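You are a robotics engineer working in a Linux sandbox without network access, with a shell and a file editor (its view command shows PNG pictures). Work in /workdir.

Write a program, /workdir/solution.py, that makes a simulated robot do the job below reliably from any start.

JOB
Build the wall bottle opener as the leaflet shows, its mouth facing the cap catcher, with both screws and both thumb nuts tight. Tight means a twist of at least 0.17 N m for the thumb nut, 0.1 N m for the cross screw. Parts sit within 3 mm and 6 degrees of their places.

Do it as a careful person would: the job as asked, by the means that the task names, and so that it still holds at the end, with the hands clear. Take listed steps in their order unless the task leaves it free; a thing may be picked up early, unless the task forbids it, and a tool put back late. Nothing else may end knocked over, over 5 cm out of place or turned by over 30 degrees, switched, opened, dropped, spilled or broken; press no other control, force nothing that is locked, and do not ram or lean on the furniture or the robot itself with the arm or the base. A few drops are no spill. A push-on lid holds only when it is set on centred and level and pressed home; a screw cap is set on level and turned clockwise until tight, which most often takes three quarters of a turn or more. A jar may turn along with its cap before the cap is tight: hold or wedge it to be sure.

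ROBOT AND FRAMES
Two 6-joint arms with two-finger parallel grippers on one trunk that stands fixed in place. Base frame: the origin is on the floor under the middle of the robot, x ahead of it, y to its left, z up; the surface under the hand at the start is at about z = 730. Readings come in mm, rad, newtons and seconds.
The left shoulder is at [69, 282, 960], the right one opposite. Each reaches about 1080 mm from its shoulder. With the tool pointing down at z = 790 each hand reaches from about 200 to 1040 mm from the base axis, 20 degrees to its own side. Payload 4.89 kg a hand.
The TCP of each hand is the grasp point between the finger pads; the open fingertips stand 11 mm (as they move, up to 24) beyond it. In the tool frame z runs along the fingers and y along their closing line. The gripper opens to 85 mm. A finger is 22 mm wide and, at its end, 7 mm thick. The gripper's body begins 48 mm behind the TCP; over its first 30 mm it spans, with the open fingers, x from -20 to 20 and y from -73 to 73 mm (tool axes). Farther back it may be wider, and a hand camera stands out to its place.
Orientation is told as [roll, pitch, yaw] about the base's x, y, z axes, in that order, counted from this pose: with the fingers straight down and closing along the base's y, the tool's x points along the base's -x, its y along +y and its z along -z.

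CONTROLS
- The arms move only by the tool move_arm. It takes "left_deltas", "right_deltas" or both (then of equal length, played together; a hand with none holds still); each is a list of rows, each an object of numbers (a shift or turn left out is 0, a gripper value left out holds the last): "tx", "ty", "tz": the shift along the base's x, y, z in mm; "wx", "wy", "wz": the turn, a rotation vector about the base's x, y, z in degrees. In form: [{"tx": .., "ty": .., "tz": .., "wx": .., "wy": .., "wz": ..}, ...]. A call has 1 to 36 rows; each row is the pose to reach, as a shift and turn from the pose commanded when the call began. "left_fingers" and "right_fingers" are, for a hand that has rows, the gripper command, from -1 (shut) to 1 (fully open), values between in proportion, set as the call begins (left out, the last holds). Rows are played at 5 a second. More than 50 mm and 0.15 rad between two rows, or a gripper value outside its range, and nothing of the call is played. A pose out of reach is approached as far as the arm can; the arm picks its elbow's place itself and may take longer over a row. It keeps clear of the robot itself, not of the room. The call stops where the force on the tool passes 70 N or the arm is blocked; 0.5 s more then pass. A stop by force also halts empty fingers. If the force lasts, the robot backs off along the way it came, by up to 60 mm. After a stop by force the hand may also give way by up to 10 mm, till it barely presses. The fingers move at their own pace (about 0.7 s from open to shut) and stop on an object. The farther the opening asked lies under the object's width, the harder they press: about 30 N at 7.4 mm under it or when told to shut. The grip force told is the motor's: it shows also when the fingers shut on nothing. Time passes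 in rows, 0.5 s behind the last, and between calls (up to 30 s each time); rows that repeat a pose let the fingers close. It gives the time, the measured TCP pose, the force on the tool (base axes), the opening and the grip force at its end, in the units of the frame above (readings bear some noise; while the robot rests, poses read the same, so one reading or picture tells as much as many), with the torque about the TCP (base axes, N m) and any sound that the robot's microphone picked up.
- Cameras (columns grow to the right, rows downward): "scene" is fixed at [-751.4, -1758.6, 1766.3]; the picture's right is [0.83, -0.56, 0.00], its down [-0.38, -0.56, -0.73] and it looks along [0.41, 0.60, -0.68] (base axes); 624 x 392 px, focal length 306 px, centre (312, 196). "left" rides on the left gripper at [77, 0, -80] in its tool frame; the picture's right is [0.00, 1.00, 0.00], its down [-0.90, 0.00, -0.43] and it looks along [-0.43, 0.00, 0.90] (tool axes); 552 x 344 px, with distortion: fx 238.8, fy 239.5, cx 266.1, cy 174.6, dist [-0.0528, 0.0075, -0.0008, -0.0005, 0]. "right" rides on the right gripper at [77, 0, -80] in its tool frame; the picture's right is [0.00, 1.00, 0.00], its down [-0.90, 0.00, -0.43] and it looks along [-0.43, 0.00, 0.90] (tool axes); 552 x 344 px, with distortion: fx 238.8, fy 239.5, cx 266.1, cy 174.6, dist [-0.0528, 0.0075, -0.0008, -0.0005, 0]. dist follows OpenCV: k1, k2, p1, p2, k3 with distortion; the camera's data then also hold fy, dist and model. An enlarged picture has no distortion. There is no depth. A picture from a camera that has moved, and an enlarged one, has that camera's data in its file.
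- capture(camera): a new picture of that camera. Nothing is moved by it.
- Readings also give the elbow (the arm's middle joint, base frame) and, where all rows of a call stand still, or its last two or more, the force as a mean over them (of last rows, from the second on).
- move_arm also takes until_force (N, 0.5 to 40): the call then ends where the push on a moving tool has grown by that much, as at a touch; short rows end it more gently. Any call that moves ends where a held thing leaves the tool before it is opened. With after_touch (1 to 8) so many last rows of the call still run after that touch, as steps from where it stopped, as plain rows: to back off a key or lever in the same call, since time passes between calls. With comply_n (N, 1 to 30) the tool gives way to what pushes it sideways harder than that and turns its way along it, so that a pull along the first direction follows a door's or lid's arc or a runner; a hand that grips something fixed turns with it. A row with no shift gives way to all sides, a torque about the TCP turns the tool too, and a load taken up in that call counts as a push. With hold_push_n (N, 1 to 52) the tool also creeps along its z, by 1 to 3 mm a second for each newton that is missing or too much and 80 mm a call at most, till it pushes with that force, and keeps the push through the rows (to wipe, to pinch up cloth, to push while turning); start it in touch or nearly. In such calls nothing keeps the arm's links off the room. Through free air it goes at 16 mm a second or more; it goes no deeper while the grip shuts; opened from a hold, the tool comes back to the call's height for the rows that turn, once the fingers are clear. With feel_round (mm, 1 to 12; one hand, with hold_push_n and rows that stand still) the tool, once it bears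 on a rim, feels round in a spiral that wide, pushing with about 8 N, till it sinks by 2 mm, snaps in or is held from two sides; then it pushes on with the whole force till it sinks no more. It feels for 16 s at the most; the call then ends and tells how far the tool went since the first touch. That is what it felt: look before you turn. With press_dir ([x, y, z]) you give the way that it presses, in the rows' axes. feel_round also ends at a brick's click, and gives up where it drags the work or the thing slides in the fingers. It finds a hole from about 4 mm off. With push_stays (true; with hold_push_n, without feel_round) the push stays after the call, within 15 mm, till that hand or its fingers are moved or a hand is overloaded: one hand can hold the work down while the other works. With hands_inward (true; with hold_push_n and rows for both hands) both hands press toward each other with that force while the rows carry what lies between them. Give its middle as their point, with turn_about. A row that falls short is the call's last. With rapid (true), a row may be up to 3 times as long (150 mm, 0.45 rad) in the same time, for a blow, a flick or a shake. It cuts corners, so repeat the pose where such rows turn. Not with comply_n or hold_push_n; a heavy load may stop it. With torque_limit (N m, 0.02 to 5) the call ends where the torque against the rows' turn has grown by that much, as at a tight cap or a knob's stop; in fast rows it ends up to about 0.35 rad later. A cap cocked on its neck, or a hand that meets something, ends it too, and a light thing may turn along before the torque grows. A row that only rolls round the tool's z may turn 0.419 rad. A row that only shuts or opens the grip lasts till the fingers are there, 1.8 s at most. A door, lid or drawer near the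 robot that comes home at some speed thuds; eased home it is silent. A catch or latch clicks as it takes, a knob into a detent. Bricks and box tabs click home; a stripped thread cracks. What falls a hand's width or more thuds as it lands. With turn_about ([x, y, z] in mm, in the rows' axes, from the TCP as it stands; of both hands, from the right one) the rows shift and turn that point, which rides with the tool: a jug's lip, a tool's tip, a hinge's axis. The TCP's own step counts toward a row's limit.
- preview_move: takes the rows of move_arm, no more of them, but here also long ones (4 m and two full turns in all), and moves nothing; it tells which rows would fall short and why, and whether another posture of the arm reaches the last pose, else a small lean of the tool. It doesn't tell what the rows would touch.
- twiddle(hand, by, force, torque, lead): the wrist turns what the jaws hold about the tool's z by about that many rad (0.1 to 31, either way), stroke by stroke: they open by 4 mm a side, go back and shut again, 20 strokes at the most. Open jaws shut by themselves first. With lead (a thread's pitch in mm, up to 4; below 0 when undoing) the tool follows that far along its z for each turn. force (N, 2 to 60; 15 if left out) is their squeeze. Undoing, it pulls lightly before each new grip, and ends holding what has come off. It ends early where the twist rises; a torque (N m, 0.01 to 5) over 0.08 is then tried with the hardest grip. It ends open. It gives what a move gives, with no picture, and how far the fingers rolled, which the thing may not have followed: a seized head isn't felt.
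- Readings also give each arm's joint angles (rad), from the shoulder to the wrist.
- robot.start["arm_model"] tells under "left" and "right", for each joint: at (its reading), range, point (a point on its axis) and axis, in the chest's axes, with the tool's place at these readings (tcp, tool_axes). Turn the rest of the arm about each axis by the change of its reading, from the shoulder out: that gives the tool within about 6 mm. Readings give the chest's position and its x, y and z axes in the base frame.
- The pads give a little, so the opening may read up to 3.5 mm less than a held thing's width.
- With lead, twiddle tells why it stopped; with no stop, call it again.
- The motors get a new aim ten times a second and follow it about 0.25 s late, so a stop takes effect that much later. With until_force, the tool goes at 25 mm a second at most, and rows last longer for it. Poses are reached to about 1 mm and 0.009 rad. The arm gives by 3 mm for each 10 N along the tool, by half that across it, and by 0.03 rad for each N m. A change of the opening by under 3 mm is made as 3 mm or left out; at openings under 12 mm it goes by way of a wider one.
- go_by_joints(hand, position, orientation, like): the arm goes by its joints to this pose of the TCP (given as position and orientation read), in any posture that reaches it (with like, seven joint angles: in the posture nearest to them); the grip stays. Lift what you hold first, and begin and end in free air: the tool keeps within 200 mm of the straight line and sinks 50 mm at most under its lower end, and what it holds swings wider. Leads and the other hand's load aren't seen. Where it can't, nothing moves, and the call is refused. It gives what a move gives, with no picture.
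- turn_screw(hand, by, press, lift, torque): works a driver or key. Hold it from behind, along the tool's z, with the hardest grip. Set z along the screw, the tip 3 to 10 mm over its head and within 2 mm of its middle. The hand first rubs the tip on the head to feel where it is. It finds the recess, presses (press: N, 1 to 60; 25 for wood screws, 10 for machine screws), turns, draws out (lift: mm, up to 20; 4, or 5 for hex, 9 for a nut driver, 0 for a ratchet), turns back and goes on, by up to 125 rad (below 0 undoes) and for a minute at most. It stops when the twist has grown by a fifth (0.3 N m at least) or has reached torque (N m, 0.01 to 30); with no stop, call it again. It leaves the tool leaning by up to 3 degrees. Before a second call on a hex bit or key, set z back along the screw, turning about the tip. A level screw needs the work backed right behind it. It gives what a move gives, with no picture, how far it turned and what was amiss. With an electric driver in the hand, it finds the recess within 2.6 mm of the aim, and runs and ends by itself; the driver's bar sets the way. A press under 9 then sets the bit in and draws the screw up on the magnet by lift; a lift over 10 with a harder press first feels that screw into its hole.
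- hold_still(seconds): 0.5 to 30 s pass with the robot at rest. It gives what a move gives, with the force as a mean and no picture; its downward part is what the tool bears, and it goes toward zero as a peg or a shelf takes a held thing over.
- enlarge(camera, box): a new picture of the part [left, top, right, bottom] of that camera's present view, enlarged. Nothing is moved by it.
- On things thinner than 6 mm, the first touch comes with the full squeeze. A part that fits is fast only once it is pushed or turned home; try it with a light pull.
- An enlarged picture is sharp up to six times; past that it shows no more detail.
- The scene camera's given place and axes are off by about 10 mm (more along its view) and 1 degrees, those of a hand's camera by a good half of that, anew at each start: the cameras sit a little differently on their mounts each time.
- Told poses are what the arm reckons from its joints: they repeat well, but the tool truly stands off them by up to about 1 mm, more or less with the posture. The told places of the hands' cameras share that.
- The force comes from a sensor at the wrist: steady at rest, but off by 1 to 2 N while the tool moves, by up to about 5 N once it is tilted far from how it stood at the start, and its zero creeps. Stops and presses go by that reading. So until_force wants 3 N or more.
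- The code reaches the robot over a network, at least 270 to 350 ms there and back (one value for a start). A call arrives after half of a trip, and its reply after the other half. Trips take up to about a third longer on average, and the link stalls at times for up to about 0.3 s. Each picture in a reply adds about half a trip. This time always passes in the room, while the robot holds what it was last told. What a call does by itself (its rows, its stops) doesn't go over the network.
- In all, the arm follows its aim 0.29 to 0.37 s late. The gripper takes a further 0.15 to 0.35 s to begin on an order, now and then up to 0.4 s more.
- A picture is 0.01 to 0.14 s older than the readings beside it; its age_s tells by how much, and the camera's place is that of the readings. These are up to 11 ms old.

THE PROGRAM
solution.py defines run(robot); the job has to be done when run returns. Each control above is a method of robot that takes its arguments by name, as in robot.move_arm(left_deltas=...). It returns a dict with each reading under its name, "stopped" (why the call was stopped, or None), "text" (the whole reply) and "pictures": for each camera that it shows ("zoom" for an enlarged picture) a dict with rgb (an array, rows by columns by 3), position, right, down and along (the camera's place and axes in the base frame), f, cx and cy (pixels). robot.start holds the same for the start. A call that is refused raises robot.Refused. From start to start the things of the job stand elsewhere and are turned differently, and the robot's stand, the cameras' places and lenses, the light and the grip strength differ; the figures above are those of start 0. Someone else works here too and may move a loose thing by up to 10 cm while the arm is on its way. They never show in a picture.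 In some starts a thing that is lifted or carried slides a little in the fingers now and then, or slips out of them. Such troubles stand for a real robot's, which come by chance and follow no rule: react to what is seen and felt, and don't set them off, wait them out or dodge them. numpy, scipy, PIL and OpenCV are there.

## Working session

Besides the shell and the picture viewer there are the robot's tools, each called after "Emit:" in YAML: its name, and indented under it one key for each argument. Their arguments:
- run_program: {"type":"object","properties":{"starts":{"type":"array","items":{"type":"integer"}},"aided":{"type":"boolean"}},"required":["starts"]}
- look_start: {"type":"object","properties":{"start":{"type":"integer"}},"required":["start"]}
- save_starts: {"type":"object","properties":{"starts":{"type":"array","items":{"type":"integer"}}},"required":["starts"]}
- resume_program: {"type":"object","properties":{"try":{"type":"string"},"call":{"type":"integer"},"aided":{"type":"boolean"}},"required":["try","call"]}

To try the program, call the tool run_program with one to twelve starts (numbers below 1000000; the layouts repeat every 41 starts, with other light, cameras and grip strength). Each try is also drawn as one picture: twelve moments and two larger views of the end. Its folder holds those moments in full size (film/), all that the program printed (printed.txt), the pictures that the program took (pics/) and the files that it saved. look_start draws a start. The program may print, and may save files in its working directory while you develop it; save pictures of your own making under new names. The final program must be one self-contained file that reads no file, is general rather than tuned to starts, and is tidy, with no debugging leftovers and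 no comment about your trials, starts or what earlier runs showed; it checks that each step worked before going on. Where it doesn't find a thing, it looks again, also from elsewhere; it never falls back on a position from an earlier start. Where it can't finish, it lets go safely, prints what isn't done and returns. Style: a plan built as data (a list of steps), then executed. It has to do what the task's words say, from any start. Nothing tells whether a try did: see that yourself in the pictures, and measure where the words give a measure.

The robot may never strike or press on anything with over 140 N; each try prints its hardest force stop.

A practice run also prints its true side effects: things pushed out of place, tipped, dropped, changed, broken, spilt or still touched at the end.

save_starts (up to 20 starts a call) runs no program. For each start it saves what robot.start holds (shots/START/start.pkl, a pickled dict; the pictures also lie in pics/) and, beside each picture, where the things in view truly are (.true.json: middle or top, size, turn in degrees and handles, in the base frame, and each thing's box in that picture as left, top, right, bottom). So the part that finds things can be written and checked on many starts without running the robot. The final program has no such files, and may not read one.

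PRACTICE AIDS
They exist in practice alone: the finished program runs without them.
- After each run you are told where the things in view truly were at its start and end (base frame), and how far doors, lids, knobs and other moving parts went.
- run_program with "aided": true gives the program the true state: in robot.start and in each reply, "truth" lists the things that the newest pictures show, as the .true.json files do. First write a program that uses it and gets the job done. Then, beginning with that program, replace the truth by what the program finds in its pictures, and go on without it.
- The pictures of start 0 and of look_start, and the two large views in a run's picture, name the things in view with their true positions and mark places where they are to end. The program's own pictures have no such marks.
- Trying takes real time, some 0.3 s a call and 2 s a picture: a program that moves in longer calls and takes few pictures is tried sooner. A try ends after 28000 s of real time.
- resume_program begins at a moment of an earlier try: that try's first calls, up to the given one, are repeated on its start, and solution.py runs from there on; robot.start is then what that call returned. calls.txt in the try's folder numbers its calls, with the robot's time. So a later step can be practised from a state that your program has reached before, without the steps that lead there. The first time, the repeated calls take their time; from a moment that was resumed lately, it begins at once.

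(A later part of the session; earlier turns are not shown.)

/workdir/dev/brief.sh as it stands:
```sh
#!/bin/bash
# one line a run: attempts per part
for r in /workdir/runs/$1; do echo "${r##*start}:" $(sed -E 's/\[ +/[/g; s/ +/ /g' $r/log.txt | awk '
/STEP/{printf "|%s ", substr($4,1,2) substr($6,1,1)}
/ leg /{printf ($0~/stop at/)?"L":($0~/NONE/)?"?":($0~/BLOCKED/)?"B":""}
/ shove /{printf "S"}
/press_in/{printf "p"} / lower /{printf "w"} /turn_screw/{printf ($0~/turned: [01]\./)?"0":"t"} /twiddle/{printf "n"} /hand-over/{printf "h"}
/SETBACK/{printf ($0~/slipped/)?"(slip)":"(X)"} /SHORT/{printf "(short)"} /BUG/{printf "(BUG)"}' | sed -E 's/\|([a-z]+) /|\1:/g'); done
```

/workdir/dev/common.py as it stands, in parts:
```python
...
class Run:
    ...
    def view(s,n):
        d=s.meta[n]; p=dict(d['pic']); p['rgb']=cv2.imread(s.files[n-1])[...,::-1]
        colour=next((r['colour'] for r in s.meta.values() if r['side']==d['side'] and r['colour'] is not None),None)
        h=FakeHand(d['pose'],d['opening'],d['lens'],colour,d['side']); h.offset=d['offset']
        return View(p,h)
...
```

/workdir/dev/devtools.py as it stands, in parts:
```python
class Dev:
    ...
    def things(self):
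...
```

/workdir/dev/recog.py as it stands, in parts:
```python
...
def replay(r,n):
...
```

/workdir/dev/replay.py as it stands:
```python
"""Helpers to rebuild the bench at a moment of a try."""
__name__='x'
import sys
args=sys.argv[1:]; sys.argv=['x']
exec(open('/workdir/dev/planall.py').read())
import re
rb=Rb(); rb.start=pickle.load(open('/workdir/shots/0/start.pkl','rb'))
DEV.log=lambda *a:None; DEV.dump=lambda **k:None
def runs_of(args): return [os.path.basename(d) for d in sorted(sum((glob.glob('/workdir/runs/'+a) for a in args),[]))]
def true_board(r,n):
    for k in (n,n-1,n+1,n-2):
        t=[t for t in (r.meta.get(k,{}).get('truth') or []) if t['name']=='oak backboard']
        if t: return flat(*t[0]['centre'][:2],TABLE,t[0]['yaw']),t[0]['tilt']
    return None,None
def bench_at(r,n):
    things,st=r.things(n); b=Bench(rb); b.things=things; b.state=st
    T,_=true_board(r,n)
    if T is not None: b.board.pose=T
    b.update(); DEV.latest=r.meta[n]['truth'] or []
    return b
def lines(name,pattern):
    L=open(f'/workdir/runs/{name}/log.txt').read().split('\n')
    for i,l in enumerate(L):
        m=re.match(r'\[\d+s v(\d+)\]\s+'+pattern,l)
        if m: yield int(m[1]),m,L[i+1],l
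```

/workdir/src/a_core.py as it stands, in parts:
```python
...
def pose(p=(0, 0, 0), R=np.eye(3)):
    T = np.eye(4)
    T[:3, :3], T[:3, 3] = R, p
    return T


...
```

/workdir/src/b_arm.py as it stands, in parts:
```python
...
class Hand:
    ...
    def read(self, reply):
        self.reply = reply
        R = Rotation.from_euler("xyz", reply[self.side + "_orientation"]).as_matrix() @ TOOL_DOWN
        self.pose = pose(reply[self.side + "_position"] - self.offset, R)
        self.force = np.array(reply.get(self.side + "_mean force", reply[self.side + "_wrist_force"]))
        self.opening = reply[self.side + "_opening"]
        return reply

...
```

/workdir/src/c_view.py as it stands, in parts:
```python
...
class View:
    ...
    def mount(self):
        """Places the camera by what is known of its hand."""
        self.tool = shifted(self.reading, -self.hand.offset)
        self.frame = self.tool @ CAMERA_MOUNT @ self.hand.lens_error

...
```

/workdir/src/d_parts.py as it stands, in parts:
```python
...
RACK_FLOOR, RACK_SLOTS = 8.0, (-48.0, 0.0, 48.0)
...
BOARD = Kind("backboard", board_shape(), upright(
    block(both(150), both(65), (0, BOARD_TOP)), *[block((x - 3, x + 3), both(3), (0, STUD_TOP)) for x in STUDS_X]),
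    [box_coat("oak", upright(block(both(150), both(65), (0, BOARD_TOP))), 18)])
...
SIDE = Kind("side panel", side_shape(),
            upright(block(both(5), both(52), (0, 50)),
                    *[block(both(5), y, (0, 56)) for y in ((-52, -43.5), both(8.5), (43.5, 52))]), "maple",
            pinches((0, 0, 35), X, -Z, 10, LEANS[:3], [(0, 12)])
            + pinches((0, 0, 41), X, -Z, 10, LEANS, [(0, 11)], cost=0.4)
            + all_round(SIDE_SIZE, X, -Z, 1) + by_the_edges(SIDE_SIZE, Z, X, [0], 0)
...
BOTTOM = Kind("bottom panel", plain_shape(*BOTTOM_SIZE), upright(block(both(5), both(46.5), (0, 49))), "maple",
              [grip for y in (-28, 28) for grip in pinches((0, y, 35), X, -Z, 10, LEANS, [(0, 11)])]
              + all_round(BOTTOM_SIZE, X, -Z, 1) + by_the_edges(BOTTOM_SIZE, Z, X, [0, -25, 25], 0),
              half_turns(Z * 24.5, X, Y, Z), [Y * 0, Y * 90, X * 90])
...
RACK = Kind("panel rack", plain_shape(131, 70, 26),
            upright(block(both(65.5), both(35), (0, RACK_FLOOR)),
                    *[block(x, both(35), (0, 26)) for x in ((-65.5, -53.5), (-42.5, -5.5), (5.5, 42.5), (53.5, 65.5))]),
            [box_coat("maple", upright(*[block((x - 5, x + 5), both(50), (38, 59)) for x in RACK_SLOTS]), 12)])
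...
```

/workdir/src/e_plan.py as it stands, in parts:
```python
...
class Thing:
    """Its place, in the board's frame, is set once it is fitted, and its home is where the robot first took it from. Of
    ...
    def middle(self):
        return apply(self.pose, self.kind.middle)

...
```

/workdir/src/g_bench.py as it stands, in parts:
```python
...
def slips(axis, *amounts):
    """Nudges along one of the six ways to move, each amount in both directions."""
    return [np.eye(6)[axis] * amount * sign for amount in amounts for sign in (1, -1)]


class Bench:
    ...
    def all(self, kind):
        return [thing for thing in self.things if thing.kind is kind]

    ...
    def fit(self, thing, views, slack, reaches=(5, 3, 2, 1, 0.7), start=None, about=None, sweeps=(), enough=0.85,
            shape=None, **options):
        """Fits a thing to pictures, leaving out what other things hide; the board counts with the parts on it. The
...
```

Emit:
run_program:
  starts: [174,175,176,177,178,179,180,181,182,183,184,185]

```text
start 174: the program ran to its end; ended at 1722 s after 520 calls; force stops 0; side effects: none; picture: runs/032_start174/film.png
truly, at the start (base frame, mm): oak backboard middle [653.0, -2.0, 771.0], turned 13.0 degrees; notched catcher side middle [675.0, -180.0, 766.0], turned -116.0 degrees; notched catcher side middle [654.0, -223.0, 766.0], turned -116.0 degrees; catcher bottom middle [632.0, -266.0, 762.0], turned -116.0 degrees; front slat middle [929.0, -305.0, 736.0], turned -47.0 degrees; front slat middle [563.0, -400.0, 736.0], turned -121.0 degrees; cast opener middle [728.0, 211.0, 746.0], turned -140.0 degrees; thumb nut middle [691.0, 128.0, 737.0], turned -17.0 degrees; thumb nut middle [775.0, -181.0, 737.0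], turned 115.0 degrees; cross screw middle [797.0, 227.0, 734.0], turned 81.0 degrees; cross screw middle [857.0, 47.0, 734.0], turned -91.0 degrees; panel rack middle [654.0, -223.0, 743.0], turned -116.0 degrees; cross screwdriver middle [634.0, 329.0, 745.0], turned 4.0 degrees; screw block middle [863.0, 130.0, 741.0], turned -90.0 degrees
truly, at the end (base frame, mm): oak backboard middle [653.0, 1.0, 771.0], turned 13.0 degrees; notched catcher side middle [731.0, 73.0, 772.0], turned -77.0 degrees; notched catcher side middle [755.0, -29.0, 772.0], turned -77.0 degrees; catcher bottom middle [780.0, 30.0, 768.0], turned -167.0 degrees; front slat middle [769.0, 28.0, 800.0], turned 13.0 degrees; front slat middle [718.0, 16.0, 800.0], turned 13.0 degrees; cast opener middle [580.0, -16.0, 763.0], turned 13.0 degrees; thumb nut middle [718.0, 16.0, 813.0], turned 132.0 degrees; thumb nut middle [768.0, 28.0, 813.0], turned -57.0 degrees; cross screw middle [587.0, -46.0, 748.0], turned 87.0 degrees; cross screw middle [573.0, 15.0, 748.0], turned -80.0 degrees; backing square middle [613.0, 590.0, 736.0], turned -90.0 degrees; maple bottle opener middle [573.0, -815.0, 741.0], turned -90.0 degrees; opener blank middle [668.0, 508.0, 741.0], turned 0.0 degrees; heel block middle [698.0, 590.0, 743.0], turned -90.0 degrees; jig base middle [678.0, 800.0, 771.0], turned -90.0 degrees
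The bottle opener is built.

start 175: the program ran to its end; ended at 1684 s after 515 calls; force stops 0; side effects: none; picture: runs/032_start175/film.png
truly, at the start (base frame, mm): oak backboard middle [626.0, 44.0, 771.0], turned -176.0 degrees; notched catcher side middle [691.0, -210.0, 766.0], turned -108.0 degrees; notched catcher side middle [676.0, -256.0, 766.0], turned -108.0 degrees; catcher bottom middle [661.0, -302.0, 762.0], turned -108.0 degrees; front slat middle [807.0, -141.0, 736.0], turned -90.0 degrees; front slat middle [863.0, -291.0, 736.0], turned 14.0 degrees; cast opener middle [775.0, 268.0, 746.0], turned -79.0 degrees; thumb nut middle [841.0, 116.0, 737.0], turned 160.0 degrees; thumb nut middle [633.0, -81.0, 737.0], turned 98.0 degrees; cross screw middle [951.0, -101.0, 734.0], turned -177.0 degrees; cross screw middle [641.0, 354.0, 734.0], turned 117.0 degrees; panel rack middle [676.0, -256.0, 743.0], turned -108.0 degrees; cross screwdriver middle [827.0, 411.0, 745.0], turned -10.0 degrees; opener blank middle [718.0, 558.0, 741.0], turned 0.0 degrees; screw block middle [913.0, 180.0, 741.0], turned -90.0 degrees
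truly, at the end (base frame, mm): oak backboard middle [624.0, 44.0, 771.0], turned -175.0 degrees; notched catcher side middle [537.0, -16.0, 772.0], turned -85.0 degrees; notched catcher side middle [528.0, 88.0, 772.0], turned -85.0 degrees; catcher bottom middle [495.0, 33.0, 768.0], turned 5.0 degrees; front slat middle [558.0, 39.0, 800.0], turned 5.0 degrees; front slat middle [507.0, 34.0, 800.0], turned -175.0 degrees; cast opener middle [698.0, 51.0, 763.0], turned -175.0 degrees; thumb nut middle [507.0, 34.0, 813.0], turned -156.0 degrees; thumb nut middle [558.0, 38.0, 813.0], turned -69.0 degrees; cross screw middle [702.0, 20.0, 748.0], turned 81.0 degrees; cross screw middle [696.0, 82.0, 748.0], turned -102.0 degrees; backing square middle [663.0, 640.0, 736.0], turned -90.0 degrees; maple bottle opener middle [623.0, -765.0, 741.0], turned -90.0 degrees; opener blank middle [718.0, 558.0, 741.0], turned 0.0 degrees; walnut bottle opener middle [623.0, -845.0, 741.0], turned -90.0 degrees; heel block middle [748.0, 640.0, 743.0], turned -90.0 degrees
Could not lay the second slat over its stud: the fingers met something above the slat.
The bottle opener is built.

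start 176: the program ran to its end; ended at 1927 s after 656 calls; force stops 0; side effects: none; picture: runs/032_start176/film.png
truly, at the start (base frame, mm): oak backboard middle [612.0, 10.0, 771.0], turned -6.0 degrees; notched catcher side middle [703.0, -216.0, 766.0], turned -93.0 degrees; notched catcher side middle [700.0, -264.0, 766.0], turned -93.0 degrees; catcher bottom middle [697.0, -312.0, 762.0], turned -93.0 degrees; front slat middle [838.0, -210.0, 736.0], turned 134.0 degrees; front slat middle [589.0, -157.0, 736.0], turned 175.0 degrees; cast opener middle [708.0, 153.0, 746.0], turned -83.0 degrees; thumb nut middle [860.0, -341.0, 737.0], turned -47.0 degrees; thumb nut middle [830.0, -233.0, 749.0], turned -128.0 degrees; cross screw middle [756.0, -149.0, 734.0], turned -14.0 degrees; cross screw middle [573.0, 196.0, 734.0], turned -73.0 degrees; panel rack middle [700.0, -264.0, 743.0], turned -93.0 degrees; cross screwdriver middle [827.0, 273.0, 745.0], turned 3.0 degrees; opener blank middle [668.0, 508.0, 741.0], turned 0.0 degrees; screw block middle [863.0, 130.0, 741.0], turned -90.0 degrees; nut board middle [863.0, -30.0, 743.0], turned -90.0 degrees
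truly, at the end (base frame, mm): oak backboard middle [612.0, 14.0, 771.0], turned -7.0 degrees; notched catcher side middle [709.0, 57.0, 772.0], turned -97.0 degrees; notched catcher side middle [697.0, -49.0, 772.0], turned -97.0 degrees; catcher bottom middle [740.0, -2.0, 768.0], turned 173.0 degrees; front slat middle [728.0, -1.0, 800.0], turned 173.0 degrees; front slat middle [677.0, 5.0, 800.0], turned 173.0 degrees; cast opener middle [537.0, 23.0, 763.0], turned -7.0 degrees; thumb nut middle [729.0, 0.0, 814.0], turned -98.0 degrees; thumb nut middle [677.0, 6.0, 814.0], turned -174.0 degrees; cross screw middle [541.0, 53.0, 748.0], turned -134.0 degrees; cross screw middle [534.0, -9.0, 748.0], turned 52.0 degrees; backing square middle [613.0, 590.0, 736.0], turned -90.0 degrees; maple bottle opener middle [573.0, -815.0, 741.0], turned -90.0 degrees; opener blank middle [668.0, 508.0, 741.0], turned 0.0 degrees; heel block middle [698.0, 590.0, 743.0], turned -90.0 degrees; jig base middle [678.0, 800.0, 771.0], turned -90.0 degrees
Could not seat the opener in its pocket: the opener is not where it was seen.
Could not stand the bottom panel in its groove: the bottom panel slipped out of the fingers.
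Could not stand the bottom panel in its groove: the bottom panel slipped out of the fingers.
The bottle opener is built.

start 177: the program ran to its end; ended at 1751 s after 525 calls; force stops 0; side effects: none; picture: runs/032_start177/film.png
truly, at the start (base frame, mm): oak backboard middle [577.0, -139.0, 771.0], turned -171.0 degrees; notched catcher side middle [645.0, -286.0, 766.0], turned -104.0 degrees; notched catcher side middle [633.0, -333.0, 766.0], turned -104.0 degrees; catcher bottom middle [621.0, -380.0, 762.0], turned -104.0 degrees; front slat middle [839.0, -297.0, 736.0], turned 54.0 degrees; front slat middle [867.0, -419.0, 736.0], turned 63.0 degrees; cast opener middle [657.0, 178.0, 746.0], turned 61.0 degrees; thumb nut middle [829.0, -183.0, 737.0], turned 23.0 degrees; thumb nut middle [744.0, 201.0, 737.0], turned -57.0 degrees; cross screw middle [914.0, 131.0, 734.0], turned -58.0 degrees; cross screw middle [676.0, 101.0, 734.0], turned 28.0 degrees; cross screwdriver middle [737.0, 313.0, 745.0], turned -32.0 degrees; screw block middle [863.0, 80.0, 741.0], turned -90.0 degrees; opener blank middle [668.0, 458.0, 741.0], turned 0.0 degrees; panel rack middle [633.0, -333.0, 743.0], turned -104.0 degrees; heel block middle [698.0, 540.0, 743.0], turned -90.0 degrees
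truly, at the end (base frame, mm): oak backboard middle [576.0, -147.0, 771.0], turned -170.0 degrees; notched catcher side middle [495.0, -213.0, 772.0], turned -80.0 degrees; notched catcher side middle [477.0, -111.0, 772.0], turned -80.0 degrees; catcher bottom middle [449.0, -168.0, 768.0], turned 10.0 degrees; front slat middle [511.0, -158.0, 800.0], turned -170.0 degrees; front slat middle [460.0, -167.0, 800.0], turned -170.0 degrees; cast opener middle [650.0, -134.0, 763.0], turned -170.0 degrees; thumb nut middle [460.0, -166.0, 813.0], turned -139.0 degrees; thumb nut middle [511.0, -158.0, 813.0], turned 86.0 degrees; cross screw middle [656.0, -165.0, 748.0], turned 48.0 degrees; cross screw middle [645.0, -103.0, 748.0], turned -78.0 degrees; backing square middle [613.0, 540.0, 736.0], turned -90.0 degrees; heel block middle [698.0, 540.0, 743.0], turned -90.0 degrees; opener blank middle [668.0, 458.0, 741.0], turned 0.0 degrees; jig base middle [678.0, 750.0, 771.0], turned -90.0 degrees; maple bottle opener middle [573.0, -865.0, 741.0], turned -90.0 degrees
The bottle opener is built.

start 178: the program ran to its end; ended at 1966 s after 644 calls; force stops 0; side effects: none; picture: runs/032_start178/film.png
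truly, at the start (base frame, mm): oak backboard middle [806.0, -97.0, 771.0], turned -177.0 degrees; notched catcher side middle [774.0, -263.0, 766.0], turned -80.0 degrees; notched catcher side middle [782.0, -310.0, 766.0], turned -80.0 degrees; catcher bottom middle [791.0, -357.0, 762.0], turned -80.0 degrees; front slat middle [941.0, -253.0, 736.0], turned 105.0 degrees; front slat middle [956.0, -476.0, 736.0], turned 47.0 degrees; cast opener middle [696.0, 104.0, 746.0], turned 161.0 degrees; thumb nut middle [914.0, 86.0, 737.0], turned -108.0 degrees; thumb nut middle [1038.0, -183.0, 737.0], turned 161.0 degrees; cross screw middle [977.0, 168.0, 734.0], turned 108.0 degrees; cross screw middle [867.0, 171.0, 734.0], turned -161.0 degrees; panel rack middle [782.0, -310.0, 743.0], turned -80.0 degrees; opener blank middle [818.0, 458.0, 741.0], turned 0.0 degrees
truly, at the end (base frame, mm): oak backboard middle [795.0, -118.0, 771.0], turned 177.0 degrees; notched catcher side middle [706.0, -61.0, 772.0], turned -93.0 degrees; notched catcher side middle [700.0, -165.0, 772.0], turned -93.0 degrees; catcher bottom middle [665.0, -112.0, 768.0], turned -3.0 degrees; front slat middle [729.0, -115.0, 800.0], turned 177.0 degrees; front slat middle [677.0, -112.0, 800.0], turned -3.0 degrees; cast opener middle [870.0, -122.0, 763.0], turned 177.0 degrees; thumb nut middle [729.0, -114.0, 813.0], turned 44.0 degrees; thumb nut middle [677.0, -112.0, 813.0], turned 32.0 degrees; cross screw middle [868.0, -153.0, 748.0], turned 36.0 degrees; cross screw middle [872.0, -91.0, 748.0], turned -129.0 degrees
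Could not set the first screw in its hole: the screw would not go in.
The bottle opener is built.

start 179: the program ran to its end; ended at 1880 s after 579 calls; force stops 0; side effects: none; picture: runs/032_start179/film.png
truly, at the start (base frame, mm): oak backboard middle [688.0, 16.0, 771.0], turned -5.0 degrees; notched catcher side middle [703.0, -220.0, 766.0], turned -68.0 degrees; notched catcher side middle [721.0, -265.0, 766.0], turned -68.0 degrees; catcher bottom middle [738.0, -309.0, 762.0], turned -68.0 degrees; front slat middle [810.0, -127.0, 736.0], turned 101.0 degrees; front slat middle [1001.0, -298.0, 736.0], turned -50.0 degrees; cast opener middle [805.0, 249.0, 746.0], turned -27.0 degrees; thumb nut middle [944.0, -81.0, 737.0], turned -133.0 degrees; thumb nut middle [929.0, -195.0, 737.0], turned -178.0 degrees; cross screw middle [755.0, 160.0, 734.0], turned 136.0 degrees; panel rack middle [721.0, -265.0, 743.0], turned -68.0 degrees; cross screwdriver middle [750.0, 386.0, 745.0], turned 31.0 degrees
truly, at the end (base frame, mm): oak backboard middle [691.0, 15.0, 771.0], turned -5.0 degrees; notched catcher side middle [779.0, -44.0, 772.0], turned -95.0 degrees; notched catcher side middle [788.0, 60.0, 772.0], turned -95.0 degrees; catcher bottom middle [821.0, 5.0, 768.0], turned -5.0 degrees; front slat middle [757.0, 10.0, 800.0], turned 175.0 degrees; front slat middle [809.0, 6.0, 800.0], turned 175.0 degrees; cast opener middle [616.0, 21.0, 763.0], turned -4.0 degrees; thumb nut middle [809.0, 6.0, 813.0], turned 66.0 degrees; thumb nut middle [757.0, 10.0, 813.0], turned 32.0 degrees; cross screw middle [614.0, -9.0, 748.0], turned 66.0 degrees; backing square middle [663.0, 640.0, 736.0], turned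 -90.0 degrees; maple bottle opener middle [623.0, -765.0, 741.0], turned -90.0 degrees; opener blank middle [718.0, 558.0, 741.0], turned 0.0 degrees; walnut bottle opener middle [623.0, -845.0, 741.0], turned -90.0 degrees; heel block middle [748.0, 640.0, 743.0], turned -90.0 degrees
Could not put the screwdriver back: the fingers missed the screwdriver.
The bottle opener is built.

start 180: the program ran to its end; ended at 1878 s after 599 calls; force stops 0; side effects: none; picture: runs/032_start180/film.png
truly, at the start (base frame, mm): oak backboard middle [764.0, 89.0, 771.0], turned -92.0 degrees; notched catcher side middle [596.0, -88.0, 766.0], turned -82.0 degrees; notched catcher side middle [602.0, -135.0, 766.0], turned -82.0 degrees; catcher bottom middle [609.0, -183.0, 762.0], turned -82.0 degrees; front slat middle [863.0, -102.0, 736.0], turned -92.0 degrees; front slat middle [950.0, -200.0, 736.0], turned 37.0 degrees; cast opener middle [575.0, 299.0, 746.0], turned -174.0 degrees; thumb nut middle [636.0, 105.0, 737.0], turned -8.0 degrees; thumb nut middle [884.0, 324.0, 737.0], turned -34.0 degrees; cross screw middle [949.0, 288.0, 734.0], turned -53.0 degrees; cross screw middle [938.0, -10.0, 734.0], turned 94.0 degrees; cross screwdriver middle [780.0, 425.0, 745.0], turned -28.0 degrees; screw block middle [913.0, 230.0, 741.0], turned -90.0 degrees; panel rack middle [602.0, -135.0, 743.0], turned -82.0 degrees; opener blank middle [718.0, 608.0, 741.0], turned 0.0 degrees; nut board middle [913.0, 70.0, 743.0], turned -90.0 degrees
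truly, at the end (base frame, mm): oak backboard middle [760.0, 88.0, 771.0], turned -94.0 degrees; notched catcher side middle [702.0, 0.0, 772.0], turned -4.0 degrees; notched catcher side middle [807.0, -6.0, 772.0], turned -4.0 degrees; catcher bottom middle [752.0, -41.0, 768.0], turned -94.0 degrees; front slat middle [756.0, 23.0, 800.0], turned -94.0 degrees; front slat middle [753.0, -29.0, 800.0], turned 87.0 degrees; cast opener middle [765.0, 163.0, 763.0], turned -94.0 degrees; thumb nut middle [756.0, 22.0, 813.0], turned 176.0 degrees; thumb nut middle [753.0, -29.0, 813.0], turned 156.0 degrees; cross screw middle [796.0, 161.0, 748.0], turned 167.0 degrees; cross screw middle [734.0, 165.0, 748.0], turned 42.0 degrees; maple bottle opener middle [623.0, -715.0, 741.0], turned -90.0 degrees; backing square middle [663.0, 690.0, 736.0], turned -90.0 degrees; walnut bottle opener middle [623.0, -795.0, 741.0], turned -90.0 degrees; opener blank middle [718.0, 608.0, 741.0], turned 0.0 degrees; heel block middle [748.0, 690.0, 743.0], turned -90.0 degrees
Could not set the first screw in its hole: the fingers missed the screw.
The bottle opener is built.

start 181: the program ran to its end; ended at 1997 s after 629 calls; force stops 0; side effects: none; picture: runs/032_start181/film.png
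truly, at the start (base frame, mm): oak backboard middle [817.0, -43.0, 771.0], turned -91.0 degrees; notched catcher side middle [736.0, -268.0, 766.0], turned -87.0 degrees; notched catcher side middle [739.0, -316.0, 766.0], turned -87.0 degrees; catcher bottom middle [741.0, -364.0, 762.0], turned -87.0 degrees; front slat middle [884.0, -426.0, 736.0], turned 144.0 degrees; front slat middle [926.0, -285.0, 736.0], turned -108.0 degrees; cast opener middle [1018.0, 207.0, 746.0], turned -130.0 degrees; thumb nut middle [708.0, 61.0, 737.0], turned 148.0 degrees; thumb nut middle [679.0, -49.0, 737.0], turned -138.0 degrees; cross screw middle [857.0, 208.0, 734.0], turned -139.0 degrees; panel rack middle [739.0, -316.0, 743.0], turned -87.0 degrees; cross screwdriver middle [744.0, 297.0, 745.0], turned 25.0 degrees
truly, at the end (base frame, mm): oak backboard middle [784.0, -39.0, 771.0], turned -83.0 degrees; notched catcher side middle [743.0, -136.0, 772.0], turned 7.0 degrees; notched catcher side middle [847.0, -124.0, 772.0], turned 7.0 degrees; catcher bottom middle [800.0, -168.0, 768.0], turned -83.0 degrees; front slat middle [792.0, -104.0, 800.0], turned 97.0 degrees; front slat middle [798.0, -156.0, 800.0], turned -83.0 degrees; cast opener middle [774.0, 36.0, 763.0], turned -83.0 degrees; thumb nut middle [798.0, -156.0, 813.0], turned -3.0 degrees; thumb nut middle [792.0, -104.0, 813.0], turned 41.0 degrees; backing square middle [713.0, 540.0, 736.0], turned -90.0 degrees
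The bottle opener is built.

start 182: the program ran to its end; ended at 2232 s after 628 calls; force stops 0; side effects: none; picture: runs/032_start182/film.png
truly, at the start (base frame, mm): oak backboard middle [700.0, -27.0, 771.0], turned -94.0 degrees; notched catcher side middle [750.0, -225.0, 766.0], turned -71.0 degrees; notched catcher side middle [765.0, -270.0, 766.0], turned -71.0 degrees; catcher bottom middle [780.0, -316.0, 762.0], turned -71.0 degrees; front slat middle [781.0, -418.0, 736.0], turned 107.0 degrees; front slat middle [925.0, -343.0, 736.0], turned -179.0 degrees; cast opener middle [823.0, 228.0, 746.0], turned 4.0 degrees; thumb nut middle [883.0, -295.0, 737.0], turned -157.0 degrees; thumb nut middle [873.0, -244.0, 737.0], turned 60.0 degrees; cross screw middle [666.0, 172.0, 734.0], turned 123.0 degrees; cross screw middle [988.0, 65.0, 734.0], turned -92.0 degrees; panel rack middle [765.0, -270.0, 743.0], turned -71.0 degrees; cross screwdriver middle [813.0, 375.0, 745.0], turned -9.0 degrees
truly, at the end (base frame, mm): oak backboard middle [697.0, -27.0, 771.0], turned -95.0 degrees; notched catcher side middle [637.0, -114.0, 772.0], turned -5.0 degrees; notched catcher side middle [741.0, -123.0, 772.0], turned -5.0 degrees; catcher bottom middle [686.0, -157.0, 768.0], turned -95.0 degrees; front slat middle [691.0, -93.0, 800.0], turned 85.0 degrees; front slat middle [686.0, -145.0, 800.0], turned -95.0 degrees; cast opener middle [703.0, 47.0, 763.0], turned -95.0 degrees; thumb nut middle [687.0, -145.0, 813.0], turned 32.0 degrees; thumb nut middle [691.0, -93.0, 813.0], turned -97.0 degrees; cross screw middle [672.0, 50.0, 748.0], turned -38.0 degrees; backing square middle [713.0, 590.0, 736.0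], turned -90.0 degrees; maple bottle opener middle [673.0, -815.0, 741.0], turned -90.0 degrees
Could not seat the opener in its pocket: the opener is not where it was seen.
Could not run the second thumb nut tight: the thumb nut is not tight.
The bottle opener is built.

start 183: the program ran to its end; ended at 6348 s after 2788 calls; force stops 0; side effects: none; picture: runs/032_start183/film.png
truly, at the start (base frame, mm): oak backboard middle [719.0, -52.0, 771.0], turned -92.0 degrees; notched catcher side middle [657.0, -299.0, 766.0], turned -96.0 degrees; notched catcher side middle [652.0, -346.0, 766.0], turned -96.0 degrees; catcher bottom middle [647.0, -394.0, 762.0], turned -96.0 degrees; front slat middle [792.0, -446.0, 736.0], turned 20.0 degrees; front slat middle [911.0, -320.0, 736.0], turned -110.0 degrees; cast opener middle [523.0, -8.0, 746.0], turned -94.0 degrees; thumb nut middle [597.0, -215.0, 737.0], turned -178.0 degrees; thumb nut middle [853.0, -240.0, 737.0], turned -125.0 degrees; cross screw middle [817.0, 83.0, 734.0], turned 93.0 degrees; cross screw middle [798.0, 154.0, 734.0], turned -79.0 degrees; panel rack middle [652.0, -346.0, 743.0], turned -96.0 degrees; cross screwdriver middle [770.0, 305.0, 745.0], turned -6.0 degrees; screw block middle [863.0, 80.0, 741.0], turned -90.0 degrees
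truly, at the end (base frame, mm): oak backboard middle [720.0, -51.0, 771.0], turned -91.0 degrees; notched catcher side middle [774.0, -144.0, 772.0], turned -1.0 degrees; notched catcher side middle [517.0, 157.0, 758.0], turned -45.0 degrees; catcher bottom middle [663.0, -146.0, 769.0], turned -1.0 degrees; front slat middle [792.0, -446.0, 736.0], turned 20.0 degrees; front slat middle [911.0, -320.0, 736.0], turned -110.0 degrees; cast opener middle [722.0, 24.0, 763.0], turned -91.0 degrees; thumb nut middle [597.0, -215.0, 737.0], turned -178.0 degrees; thumb nut middle [853.0, -240.0, 737.0], turned -125.0 degrees; cross screw middle [752.0, 24.0, 748.0], turned 166.0 degrees; cross screw middle [690.0, 25.0, 748.0], turned -52.0 degrees; backing square middle [613.0, 540.0, 736.0], turned -90.0 degrees; heel block middle [698.0, 540.0, 743.0], turned -90.0 degrees; opener blank middle [668.0, 458.0, 741.0], turned 0.0 degrees; jig base middle [678.0, 750.0, 771.0], turned -90.0 degrees; maple bottle opener middle [573.0, -865.0, 741.0], turned -90.0 degrees
Could not seat the opener in its pocket: the opener is not where it was seen.
Could not stand the first side panel in its groove: the side panel is not in its place.
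Could not stand the bottom panel in its groove: the right hand met something on its way.
Could not stand the bottom panel in its groove: the board or the load keeps moving.
Could not stand the bottom panel in its groove: the board or the load keeps moving.
Could not stand the bottom panel in its groove: the board or the load keeps moving.
Could not stand the bottom panel in its groove: the board or the load keeps moving.
Could not stand the bottom panel in its groove: the board or the load keeps moving.
Could not stand the bottom panel in its groove: the board or the load keeps moving.
Could not stand the bottom panel in its groove: the board or the load keeps moving.
Could not stand the bottom panel in its groove: the board or the load keeps moving.
Could not stand the bottom panel in its groove: the board or the load keeps moving.
Could not stand the bottom panel in its groove: the board or the load keeps moving.
Could not stand the bottom panel in its groove: the board or the load keeps moving.
Not done: stand the bottom panel in its groove; lay the first slat over its stud; lay the second slat over its stud; run the first thumb nut tight; run the second thumb nut tight.

start 184: the program ran to its end; ended at 1810 s after 576 calls; force stops 0; side effects: none; picture: runs/032_start184/film.png
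truly, at the start (base frame, mm): oak backboard middle [793.0, -63.0, 771.0], turned 84.0 degrees; notched catcher side middle [757.0, -291.0, 766.0], turned -108.0 degrees; notched catcher side middle [743.0, -336.0, 766.0], turned -108.0 degrees; catcher bottom middle [728.0, -382.0, 762.0], turned -108.0 degrees; front slat middle [943.0, -237.0, 736.0], turned -21.0 degrees; front slat middle [896.0, -465.0, 736.0], turned -132.0 degrees; cast opener middle [640.0, 100.0, 746.0], turned -19.0 degrees; thumb nut middle [994.0, 177.0, 737.0], turned -40.0 degrees; thumb nut middle [910.0, 84.0, 737.0], turned 95.0 degrees; cross screw middle [952.0, -223.0, 746.0], turned -124.0 degrees; panel rack middle [743.0, -336.0, 743.0], turned -108.0 degrees; cross screwdriver middle [771.0, 284.0, 745.0], turned 35.0 degrees; opener blank middle [768.0, 458.0, 741.0], turned 0.0 degrees
truly, at the end (base frame, mm): oak backboard middle [790.0, -64.0, 771.0], turned 85.0 degrees; notched catcher side middle [746.0, 32.0, 772.0], turned -5.0 degrees; notched catcher side middle [850.0, 23.0, 772.0], turned -5.0 degrees; catcher bottom middle [803.0, 65.0, 768.0], turned -95.0 degrees; front slat middle [801.0, 53.0, 800.0], turned -95.0 degrees; front slat middle [796.0, 2.0, 800.0], turned -95.0 degrees; cast opener middle [783.0, -138.0, 763.0], turned 85.0 degrees; thumb nut middle [801.0, 54.0, 813.0], turned 139.0 degrees; thumb nut middle [796.0, 2.0, 813.0], turned -94.0 degrees; cross screw middle [752.0, -136.0, 748.0], turned -42.0 degrees; backing square middle [713.0, 540.0, 736.0], turned -90.0 degrees
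Could not set the second screw in its hole: the fingers missed the screw.
The bottle opener is built.

start 185: the program ran to its end; ended at 1750 s after 562 calls; force stops 0; side effects: none; picture: runs/032_start185/film.png
truly, at the start (base frame, mm): oak backboard middle [789.0, -29.0, 771.0], turned -97.0 degrees; notched catcher side middle [618.0, -224.0, 766.0], turned -85.0 degrees; notched catcher side middle [623.0, -272.0, 766.0], turned -85.0 degrees; catcher bottom middle [627.0, -320.0, 762.0], turned -85.0 degrees; front slat middle [585.0, -11.0, 736.0], turned 13.0 degrees; front slat middle [853.0, -385.0, 736.0], turned -164.0 degrees; cast opener middle [726.0, 209.0, 746.0], turned -17.0 degrees; thumb nut middle [951.0, -131.0, 737.0], turned 110.0 degrees; thumb nut middle [924.0, -198.0, 737.0], turned 64.0 degrees; cross screw middle [848.0, 150.0, 734.0], turned -138.0 degrees; cross screw middle [840.0, 215.0, 734.0], turned 31.0 degrees; panel rack middle [623.0, -272.0, 743.0], turned -85.0 degrees; cross screwdriver middle [692.0, 343.0, 745.0], turned -22.0 degrees; opener blank middle [718.0, 508.0, 741.0], turned 0.0 degrees
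truly, at the end (base frame, mm): oak backboard middle [771.0, -31.0, 771.0], turned -92.0 degrees; notched catcher side middle [716.0, -121.0, 772.0], turned -2.0 degrees; notched catcher side middle [820.0, -125.0, 772.0], turned -2.0 degrees; catcher bottom middle [767.0, -161.0, 768.0], turned -92.0 degrees; front slat middle [769.0, -97.0, 800.0], turned 88.0 degrees; front slat middle [767.0, -149.0, 800.0], turned -92.0 degrees; cast opener middle [774.0, 44.0, 763.0], turned -92.0 degrees; thumb nut middle [767.0, -149.0, 813.0], turned -33.0 degrees; thumb nut middle [769.0, -97.0, 813.0], turned -97.0 degrees; cross screw middle [743.0, 45.0, 748.0], turned -5.0 degrees; backing square middle [663.0, 590.0, 736.0], turned -90.0 degrees; maple bottle opener middle [623.0, -815.0, 741.0], turned -90.0 degrees; opener blank middle [718.0, 508.0, 741.0], turned 0.0 degrees; heel block middle [748.0, 590.0, 743.0], turned -90.0 degrees
The bottle opener is built.
```

```bash
cd /workdir; dev/brief.sh '032*' | cut -c1-200; grep -E "survey (side|bottom|panel)" runs/032_start183/log.txt; awk '/STEP stand the first side/{p=1} p' runs/032_start183/log.txt | sed -E 's/\[ +/[/g; s/ +/ /g' | cut -c1-160 | head -75
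```

```text
174: |lot:|seo:p|sef:Lw|ses:Lw|drf:httt|drs:ttt|pus:h|stf:p|sts:p|stb:pp|laf:w|las:ww|ruf:nnn|rus:nnn
175: |lot:|seo:p|sef:w|ses:Lw|drf:httt|drs:ttt|pus:h|stf:p|sts:p|stb:pp|laf:www|las:(X)|loh:|las:wwwww|ruf:nnn|rus:nnn
176: |lot:|seo:(X)|loh:|seo:p|sef:w|ses:Lw|drf:httt|drs:ttt|pus:h|stf:p|sts:p|stb:p(slip)|loh:|stb:LL(slip)|loh:|stb:LLpp|laf:w|las:Bww|ruf:nn|rus:nn
177: |lot:|seo:p|sef:Lw|ses:LLw|drf:httt|drs:ttt|pus:h|stf:p|sts:p|stb:pp|laf:w|las:ww|ruf:nnn|rus:nnn
178: |lot:|seo:p|sef:Lwwwwwwwwwwww(X)|loh:|sef:w|ses:Lw|drf:SShttt|drs:ttt|pus:h|stf:p|sts:p|stb:pp|laf:ww|las:ww|ruf:Lnnn|rus:Lnn
179: |lot:|seo:p|sef:Lww|ses:?SLw|drf:httt|drs:ttt|pus:h(X)|pus:h|loh:|stf:p|sts:pp|stb:pp|laf:ww|las:Lww|ruf:nnn|rus:Lnnn
180: |lot:|seo:p|sef:L(X)|loh:|sef:?SLw|ses:?SLw|drf:Lhttt|drs:ttt|pus:hL|stf:p|sts:p|stb:pp|laf:ww|las:ww|ruf:nnn|rus:nn
181: |lot:|seo:Lp|sef:Lw|ses:SSSLLw|drf:Lhttt|drs:ttt|pus:h|stf:p|sts:pp|stb:pp|laf:ww|las:ww|ruf:nnn|rus:Lnn
182: |lot:|seo:(X)|loh:|seo:p|sef:Lw|ses:Lw|drf:httt0|drs:thhtt|pus:h|stf:pppp|sts:p|stb:pp|laf:ww|las:w|ruf:nnn|rus:nnnnn(X)|loh:|rus:nn
183: |lot:|seo:(X)|loh:|seo:ppp|sef:Lw|ses:Lw|drf:httt|drs:ttt|pus:h|stf:pp(X)|loh:|stf:|sts:pppp|stb:pppppppppp(X)|loh:|stb:p(X)|loh:|stb:p(X)|loh:|stb:p(X)|loh:|stb:p(X)|loh:|stb:p(X)|loh:|stb:p(X)|
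184: |lot:|seo:p|sef:Lw|ses:L(X)|loh:|ses:Lw|drf:httt|drs:ttt|pus:h|stf:pp|sts:p|stb:pp|laf:wwww|las:ww|ruf:Lnnn|rus:Lnnn
185: |lot:|seo:p|sef:Lw|ses:SSLw|drf:Lhttt|drs:ttt|pus:h|stf:p|sts:p|stb:pp|laf:w|las:w|ruf:nnn|rus:Lnn
[96s v22]   survey panel rack  [ 644. -345.  743.] 
[96s v22]   survey side panel  [ 649. -297.  766.] 
[96s v22]   survey bottom panel  [ 647. -346.  762.] 
[96s v22]   survey side panel  [ 641. -393.  766.] 
[910s v104] STEP stand the first side panel in its groove cpu 72
[926s v106] recognised side panel right support 0.53 fill 0.48 at [641. -393. 766.] scores [1.09 1.08 1.05 -0.27 1.09 1.08]
[926s v106] leg side panel right grip 0 last lean 0
[930s v107] last look side panel support 0.42 198 moved [0.54 -0.18 -0.04] 
[937s v107] grasp side panel right opening 9.9 of 10 force [-0.06 0.8 0.95]
[939s v107] weight side panel [-0.6 -0.19 0.39]
[947s v108] alone side panel support 0.79 106 slid [-10.72 -0.37 1.44] [-0.03 -2.95 -0.12] 
[949s v109] load side panel support 0.64 246 slid [-11.57 -0.3 1.24] [-0.05 0.7 -0.27] 
[962s v110] board backboard support 0.99 346 moved [2.63 2.17 -0.44] 
[968s v111] alone side panel support 0.63 101 slid [-0.05 0.02 0.08] [-0.15 0.06 0.09] 
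[970s v112] load side panel support 0.55 250 slid [0.1 -0.12 -0.13] [-0.02 -0.35 0.23] 
[975s v113] board backboard support 0.92 307 moved [0.12 -0.1 0.07] 
[979s v114] alone side panel support 0.75 104 slid [-0.08 0.03 2.62] [-0.19 -2.19 0.02] 
[981s v115] load side panel support 0.49 250 slid [0. 0.03 0.07] [-0.01 0.19 0.01] 
[988s v115] press_in side panel 6.0 0 highest 4.98 at [-1.06 1.57 4.83] force [-4.2 3.4 14.9]
[1000s v116] alone side panel support 0.63 89 slid [0. 0.07 -0.02] [-0.04 -0.2 -0.02] 
[1001s v117] load side panel support 0.45 204 slid [-0.18 -0.05 -0.21] [-0.03 -0.85 0.13] 
[1001s v117] press_in side panel 6.0 0 highest -0.27 at [-1.42 1.8 -0.87] force [0. 0.9 2.4]
[1025s v119] board backboard support 0.87 1010 moved [-1.86 0.02 0.32] 
[1025s v119] confirm side panel support 0.44 399 off [0.26 0.31 -1.75] [0.21 -0.63 0.08] 
[1025s v119] SETBACK Setback('the side panel is not in its place') confirm:2188 < leave:2197 < seat_part:2231
[1025s v119] STEP look for harm after a setback cpu 88
[1030s v121] board backboard support 0.88 1665 moved [0.04 -0.01 0.06] 
[1030s v121] STEP stand the first side panel in its groove cpu 89
[1041s v123] recognised side panel right support 0.47 fill 0.68 at [667. -140. 770.] scores [1.03 1.01 0.73 0.77 0.77 0.67 0.68 0.94 0.94 0.94 1.01 1.03]
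[1058s v127] recognised side panel right support 0.47 fill 0.66 at [667. -140. 772.] scores [0.77 0.99 0.78 0.77 0.77 0.95 0.96 0.96 0.97 1.04]
[1058s v127] STEP stand the second side panel in its groove cpu 94
[1070s v129] recognised side panel right support 0.84 fill 0.76 at [657. -299. 766.] scores [1.01 1.42 1.35 -0.4 1.42 1.42]
[1070s v129] leg side panel right grip 0 last lean 0
[1073s v130] last look side panel support 0.83 198 moved [-0.17 -0.1 -0.09] 
[1081s v130] grasp side panel right opening 9.9 of 10 force [0.47 0.22 0.98]
[1083s v130] weight side panel [0.36 -0.31 0.57]
[1084s v131] load side panel support 0.86 114 slid [-0.24 -0.35 0.05] [-0.18 -0.45 -0.12] 
[1090s v132] board backboard support 0.62 496 moved [0.34 -0.36 -0.34] 
[1090s v133] load side panel support 0.88 112 slid [-0.18 0. 0.01] [-0.03 0.17 0.02] 
[1096s v134] board backboard support 0.58 433 moved [1.65 -0.21 0.14] 
[1096s v135] load side panel support 0.86 112 slid [-0. 0. 0.05] [-0.03 0.1 0.01] 
[1104s v135] press_in side panel 6.0 0 highest 5.75 at [1.94 -2.08 5.6 ] force [2.1 -4.5 14.4]
[1111s v135] press_in side panel 6.0 0 highest 6.05 at [1.65 -3.19 5.9 ] force [0.7 0.4 1.8]
[1113s v136] board backboard support 0.64 331 moved [-1.62 -0.03 -0.8 ] 
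[1113s v137] load side panel support 0.87 114 slid [0.08 -0.01 0.07] [-0.04 -0.36 -0.01] 
[1120s v137] press_in side panel 6.0 1 highest 6.96 at [-0.04 0.75 6.92] force [0.5 -0.4 1.9]
[1128s v138] load side panel support 0.8 102 slid [-0.28 -0.06 -0.04] [0.13 -0.34 0.14] 
[1128s v138] press_in side panel 6.0 1 highest 1.17 at [-0.17 0.53 0.95] force [-0.1 -0.1 2.1]
[1145s v140] board backboard support 0.74 930 moved [-0.61 -0.13 0.99] 
[1145s v140] confirm side panel support 0.87 399 off [-0.06 0.05 -1.44] [-0.06 -0.37 0.14] 
[1145s v140] STEP stand the bottom panel in its groove cpu 104
[1157s v142] recognised bottom panel right support 0.77 fill 0.8 at [657. -347. 762.] scores [1.32 1.37 1.36 1.29 1.29 -0.04 1.37 1.37]
[1157s v142] leg bottom panel right grip 15 last lean 0
[1160s v143] last look bottom panel support 0.84 82 moved [-2.75 0.38 0.06] 
[1166s v143] grasp bottom panel right opening 9.9 of 10 force [-0.11 0.3 1. ]
[1168s v143] weight bottom panel [0.46 -0.07 0.02]
[1170s v144] load bottom panel support 0.8 64 slid [-0.04 -0.46 -0.3 ] [-0.11 0.53 -0.31] 
[1175s v145] board backboard support 0.65 476 moved [-0.34 -0.25 -0.23] 
[1175s v146] load bottom panel support 0.81 64 slid [-0.05 0. -0. ] [-0.03 -0.02 0.15] 
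[1179s v147] board backboard support 0.72 464 moved [0.23 0.02 0.09] 
[1179s v148] load bottom panel support 0.79 64 slid [0. 0.01 -0. ] [-0.01 0. 0.01] 
[1186s v148] press_in bottom panel 50.0 0 highest 10.02 at [0.22 1.83 49.77] force [-1.1 -0.7 22. ]
[1193s v148] press_in bottom panel 50.0 0 highest 9.91 at [0.79 2.34 49.67] force [0.1 -0.4 2.7]
[1196s v149] board backboard support 0.7 452 moved [1.27 -0.59 0.11] 
[1196s v150] load bottom panel support 0.88 56 slid [-1. 0.03 -1.1 ] [0.03 -1.88 -0.04] 
[1202s v150] press_in bottom panel 50.0 1 highest 12.32 at [0.22 0.21 52.04] force [-0.4 -0.1 1.5]
[1210s v150] press_in bottom panel 50.0 1 highest 12.27 at [-0.06 0.11 52.09] force [-0.5 -0.3 2.2]
[1213s v151] board backboard support 0.74 461 moved [-1.14 0.51 -0.17] 
[1213s v152] load bottom panel support 0.87 56 slid [0.02 -0.02 0.08] [-0.01 -0.14 0.01] 
[1226s v153] alone bottom panel support 0.81 77 slid [7.43 0.02 -4.43] [-0.08 6.7 -0.16] 
[1228s v154] load bottom panel support 0.72 170 slid [8.55 0.17 -3.95] [-0.42 7.1 -0.26] 
[1228s v154] press_in bottom panel 50.0 2 highest 10.64 at [-0.51 -12.63 44.29] force [0.4 -1.3 3.8]
[1240s v155] alone bottom panel support 0.81 100 slid [-0.47 -0.34 -3.13] [0.84 2.95 -0.08] 
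[1242s v156] load bottom panel support 0.71 204 slid [0.49 -0.02 -2.4 ] [0. 3.28 -0.13] 
[1242s v156] press_in bottom panel 50.0 2 highest 10.16 at [-0.57 -14.8 40.75] force [0.5 -1.5 3.9]
[1246s v157] board backboard support 0.52 520 moved [-0.24 0.12 0.46] 
[1250s v158] alone bottom panel support 0.8 99 slid [-0.5 -0.01 -0.56] [0.4 0.87 0.11] 
[1252s v159] load bottom panel support 0.72 198 slid [-0.43 -0.01 -0.62] [0.32 0.84 0.12] 
[1256s v159] press_in bottom panel 50.0 3 highest 11.07 at [-0.17 -0.02 50.87] force [-0.1 0. 2.5]
```

```bash
cd /workdir && cat > dev/tpanel.py <<'E'
exec(open('/workdir/dev/replay.py').read())
out=[]
for name in runs_of(args):
    r=Run(name)
    for row in r.rows:
        if row['what']=='state' and 'index' in row and row['things'][row['index']][0]=='side panel':
            n=row['n']; b=Bench(rb); b.things=[Thing(KINDS[k],T,place,lost=lost) for k,T,place,lost in row['things']]
            views=[r.view(n-1),r.view(n)]; th=b.things[row['index']]; best=r.get('best',n)
            if not best: continue
            T=best[0]['pose']
            s=[b.fit(th,views,(2,4,0.5,0,0,3),(4,3,2,1,0.7),T,T,[slips(1,5,10)],shape=k.shape) for k in (SIDE,BOTTOM)]
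            out.append((round(s[1].support-s[0].support,2),name,n,round(s[0].support,2),round(s[1].support,2),s[0].count,s[1].count))
out.sort(); print(len(out),out[len(out)//2])
for o in out[-9:]: print(o)
E
cat > dev/tpanel2.py <<'E'
exec(open('/workdir/dev/replay.py').read())
for name in runs_of(args):
    r=Run(name); things,st=r.things(23); b=Bench(rb); b.things=[t for t in things if t.kind in (BOARD,RACK)]
    views=[r.view(n) for n in range(1,13)]
    for v in views:
        m=next(m for n,m in r.meta.items() if n>20 and m['side']==v.hand.side); v.hand.lens_error,v.hand.offset=m['lens'],m['offset']; v.mount()
    rack=b.all(RACK)[0]; slots=[rack.pose@pose((x,0,RACK_FLOOR)) for x in RACK_SLOTS]; res=[]
    if rack.middle[1]>0: continue
    slots.sort(key=lambda T:-T[1,3])
    old=[[b.fit(Thing(k,T),views,(2,2,0,0,0,2)) for k in (SIDE,BOTTOM)] for T in slots]
    new=[[b.fit(Thing(k,T),views,(2,3,0,0,0,2),about=T,sweeps=[slips(1,5,10),slips(0,4)]) for k in (SIDE,BOTTOM)] for T in slots]
    f=lambda F:(lambda d:round(d[2]-max(d[:2]),2))([x[1].support-x[0].support for x in F])
    print(name,f(old),f(new),flush=True)
E
(timeout 280 python3 dev/tpanel.py '032*' '031*' '030*' > /tmp/a.txt 2>&1 & timeout 280 python3 dev/tpanel2.py '032*' '031*' '030*' > /tmp/b.txt 2>&1; wait; cat /tmp/a.txt; sort -k2 -n /tmp/b.txt | head -10; echo; sort -k3 -n /tmp/b.txt | head -6; wc -l /tmp/b.txt)
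```

```text
86 (-0.13, '031_start169', 117, 0.86, 0.74, 382, 271)
(0.02, '031_start172', 134, 0.12, 0.14, 412, 330)
(0.02, '031_start172', 150, 0.15, 0.17, 412, 292)
(0.04, '031_start167', 206, 0.16, 0.2, 418, 305)
(0.04, '032_start183', 129, 0.73, 0.77, 356, 238)
(0.07, '030_start159', 97, 0.63, 0.7, 383, 271)
(0.1, '031_start167', 208, 0.38, 0.48, 448, 288)
(0.42, '032_start183', 106, 0.39, 0.81, 382, 248)
(0.45, '032_start183', 123, 0.42, 0.88, 399, 244)
(0.52, '032_start183', 127, 0.42, 0.93, 399, 244)
032_start183 -0.04 0.52
032_start175 0.04 0.07
032_start174 0.24 0.22
030_start149 0.25 0.18
032_start178 0.25 0.25
032_start176 0.39 0.27
030_start145 0.4 0.35
030_start154 0.42 0.28
030_start152 0.43 0.36
030_start156 0.47 0.37

032_start175 0.04 0.07
030_start149 0.25 0.18
032_start174 0.24 0.22
032_start178 0.25 0.25
032_start176 0.39 0.27
030_start154 0.42 0.28
34 /tmp/b.txt
```

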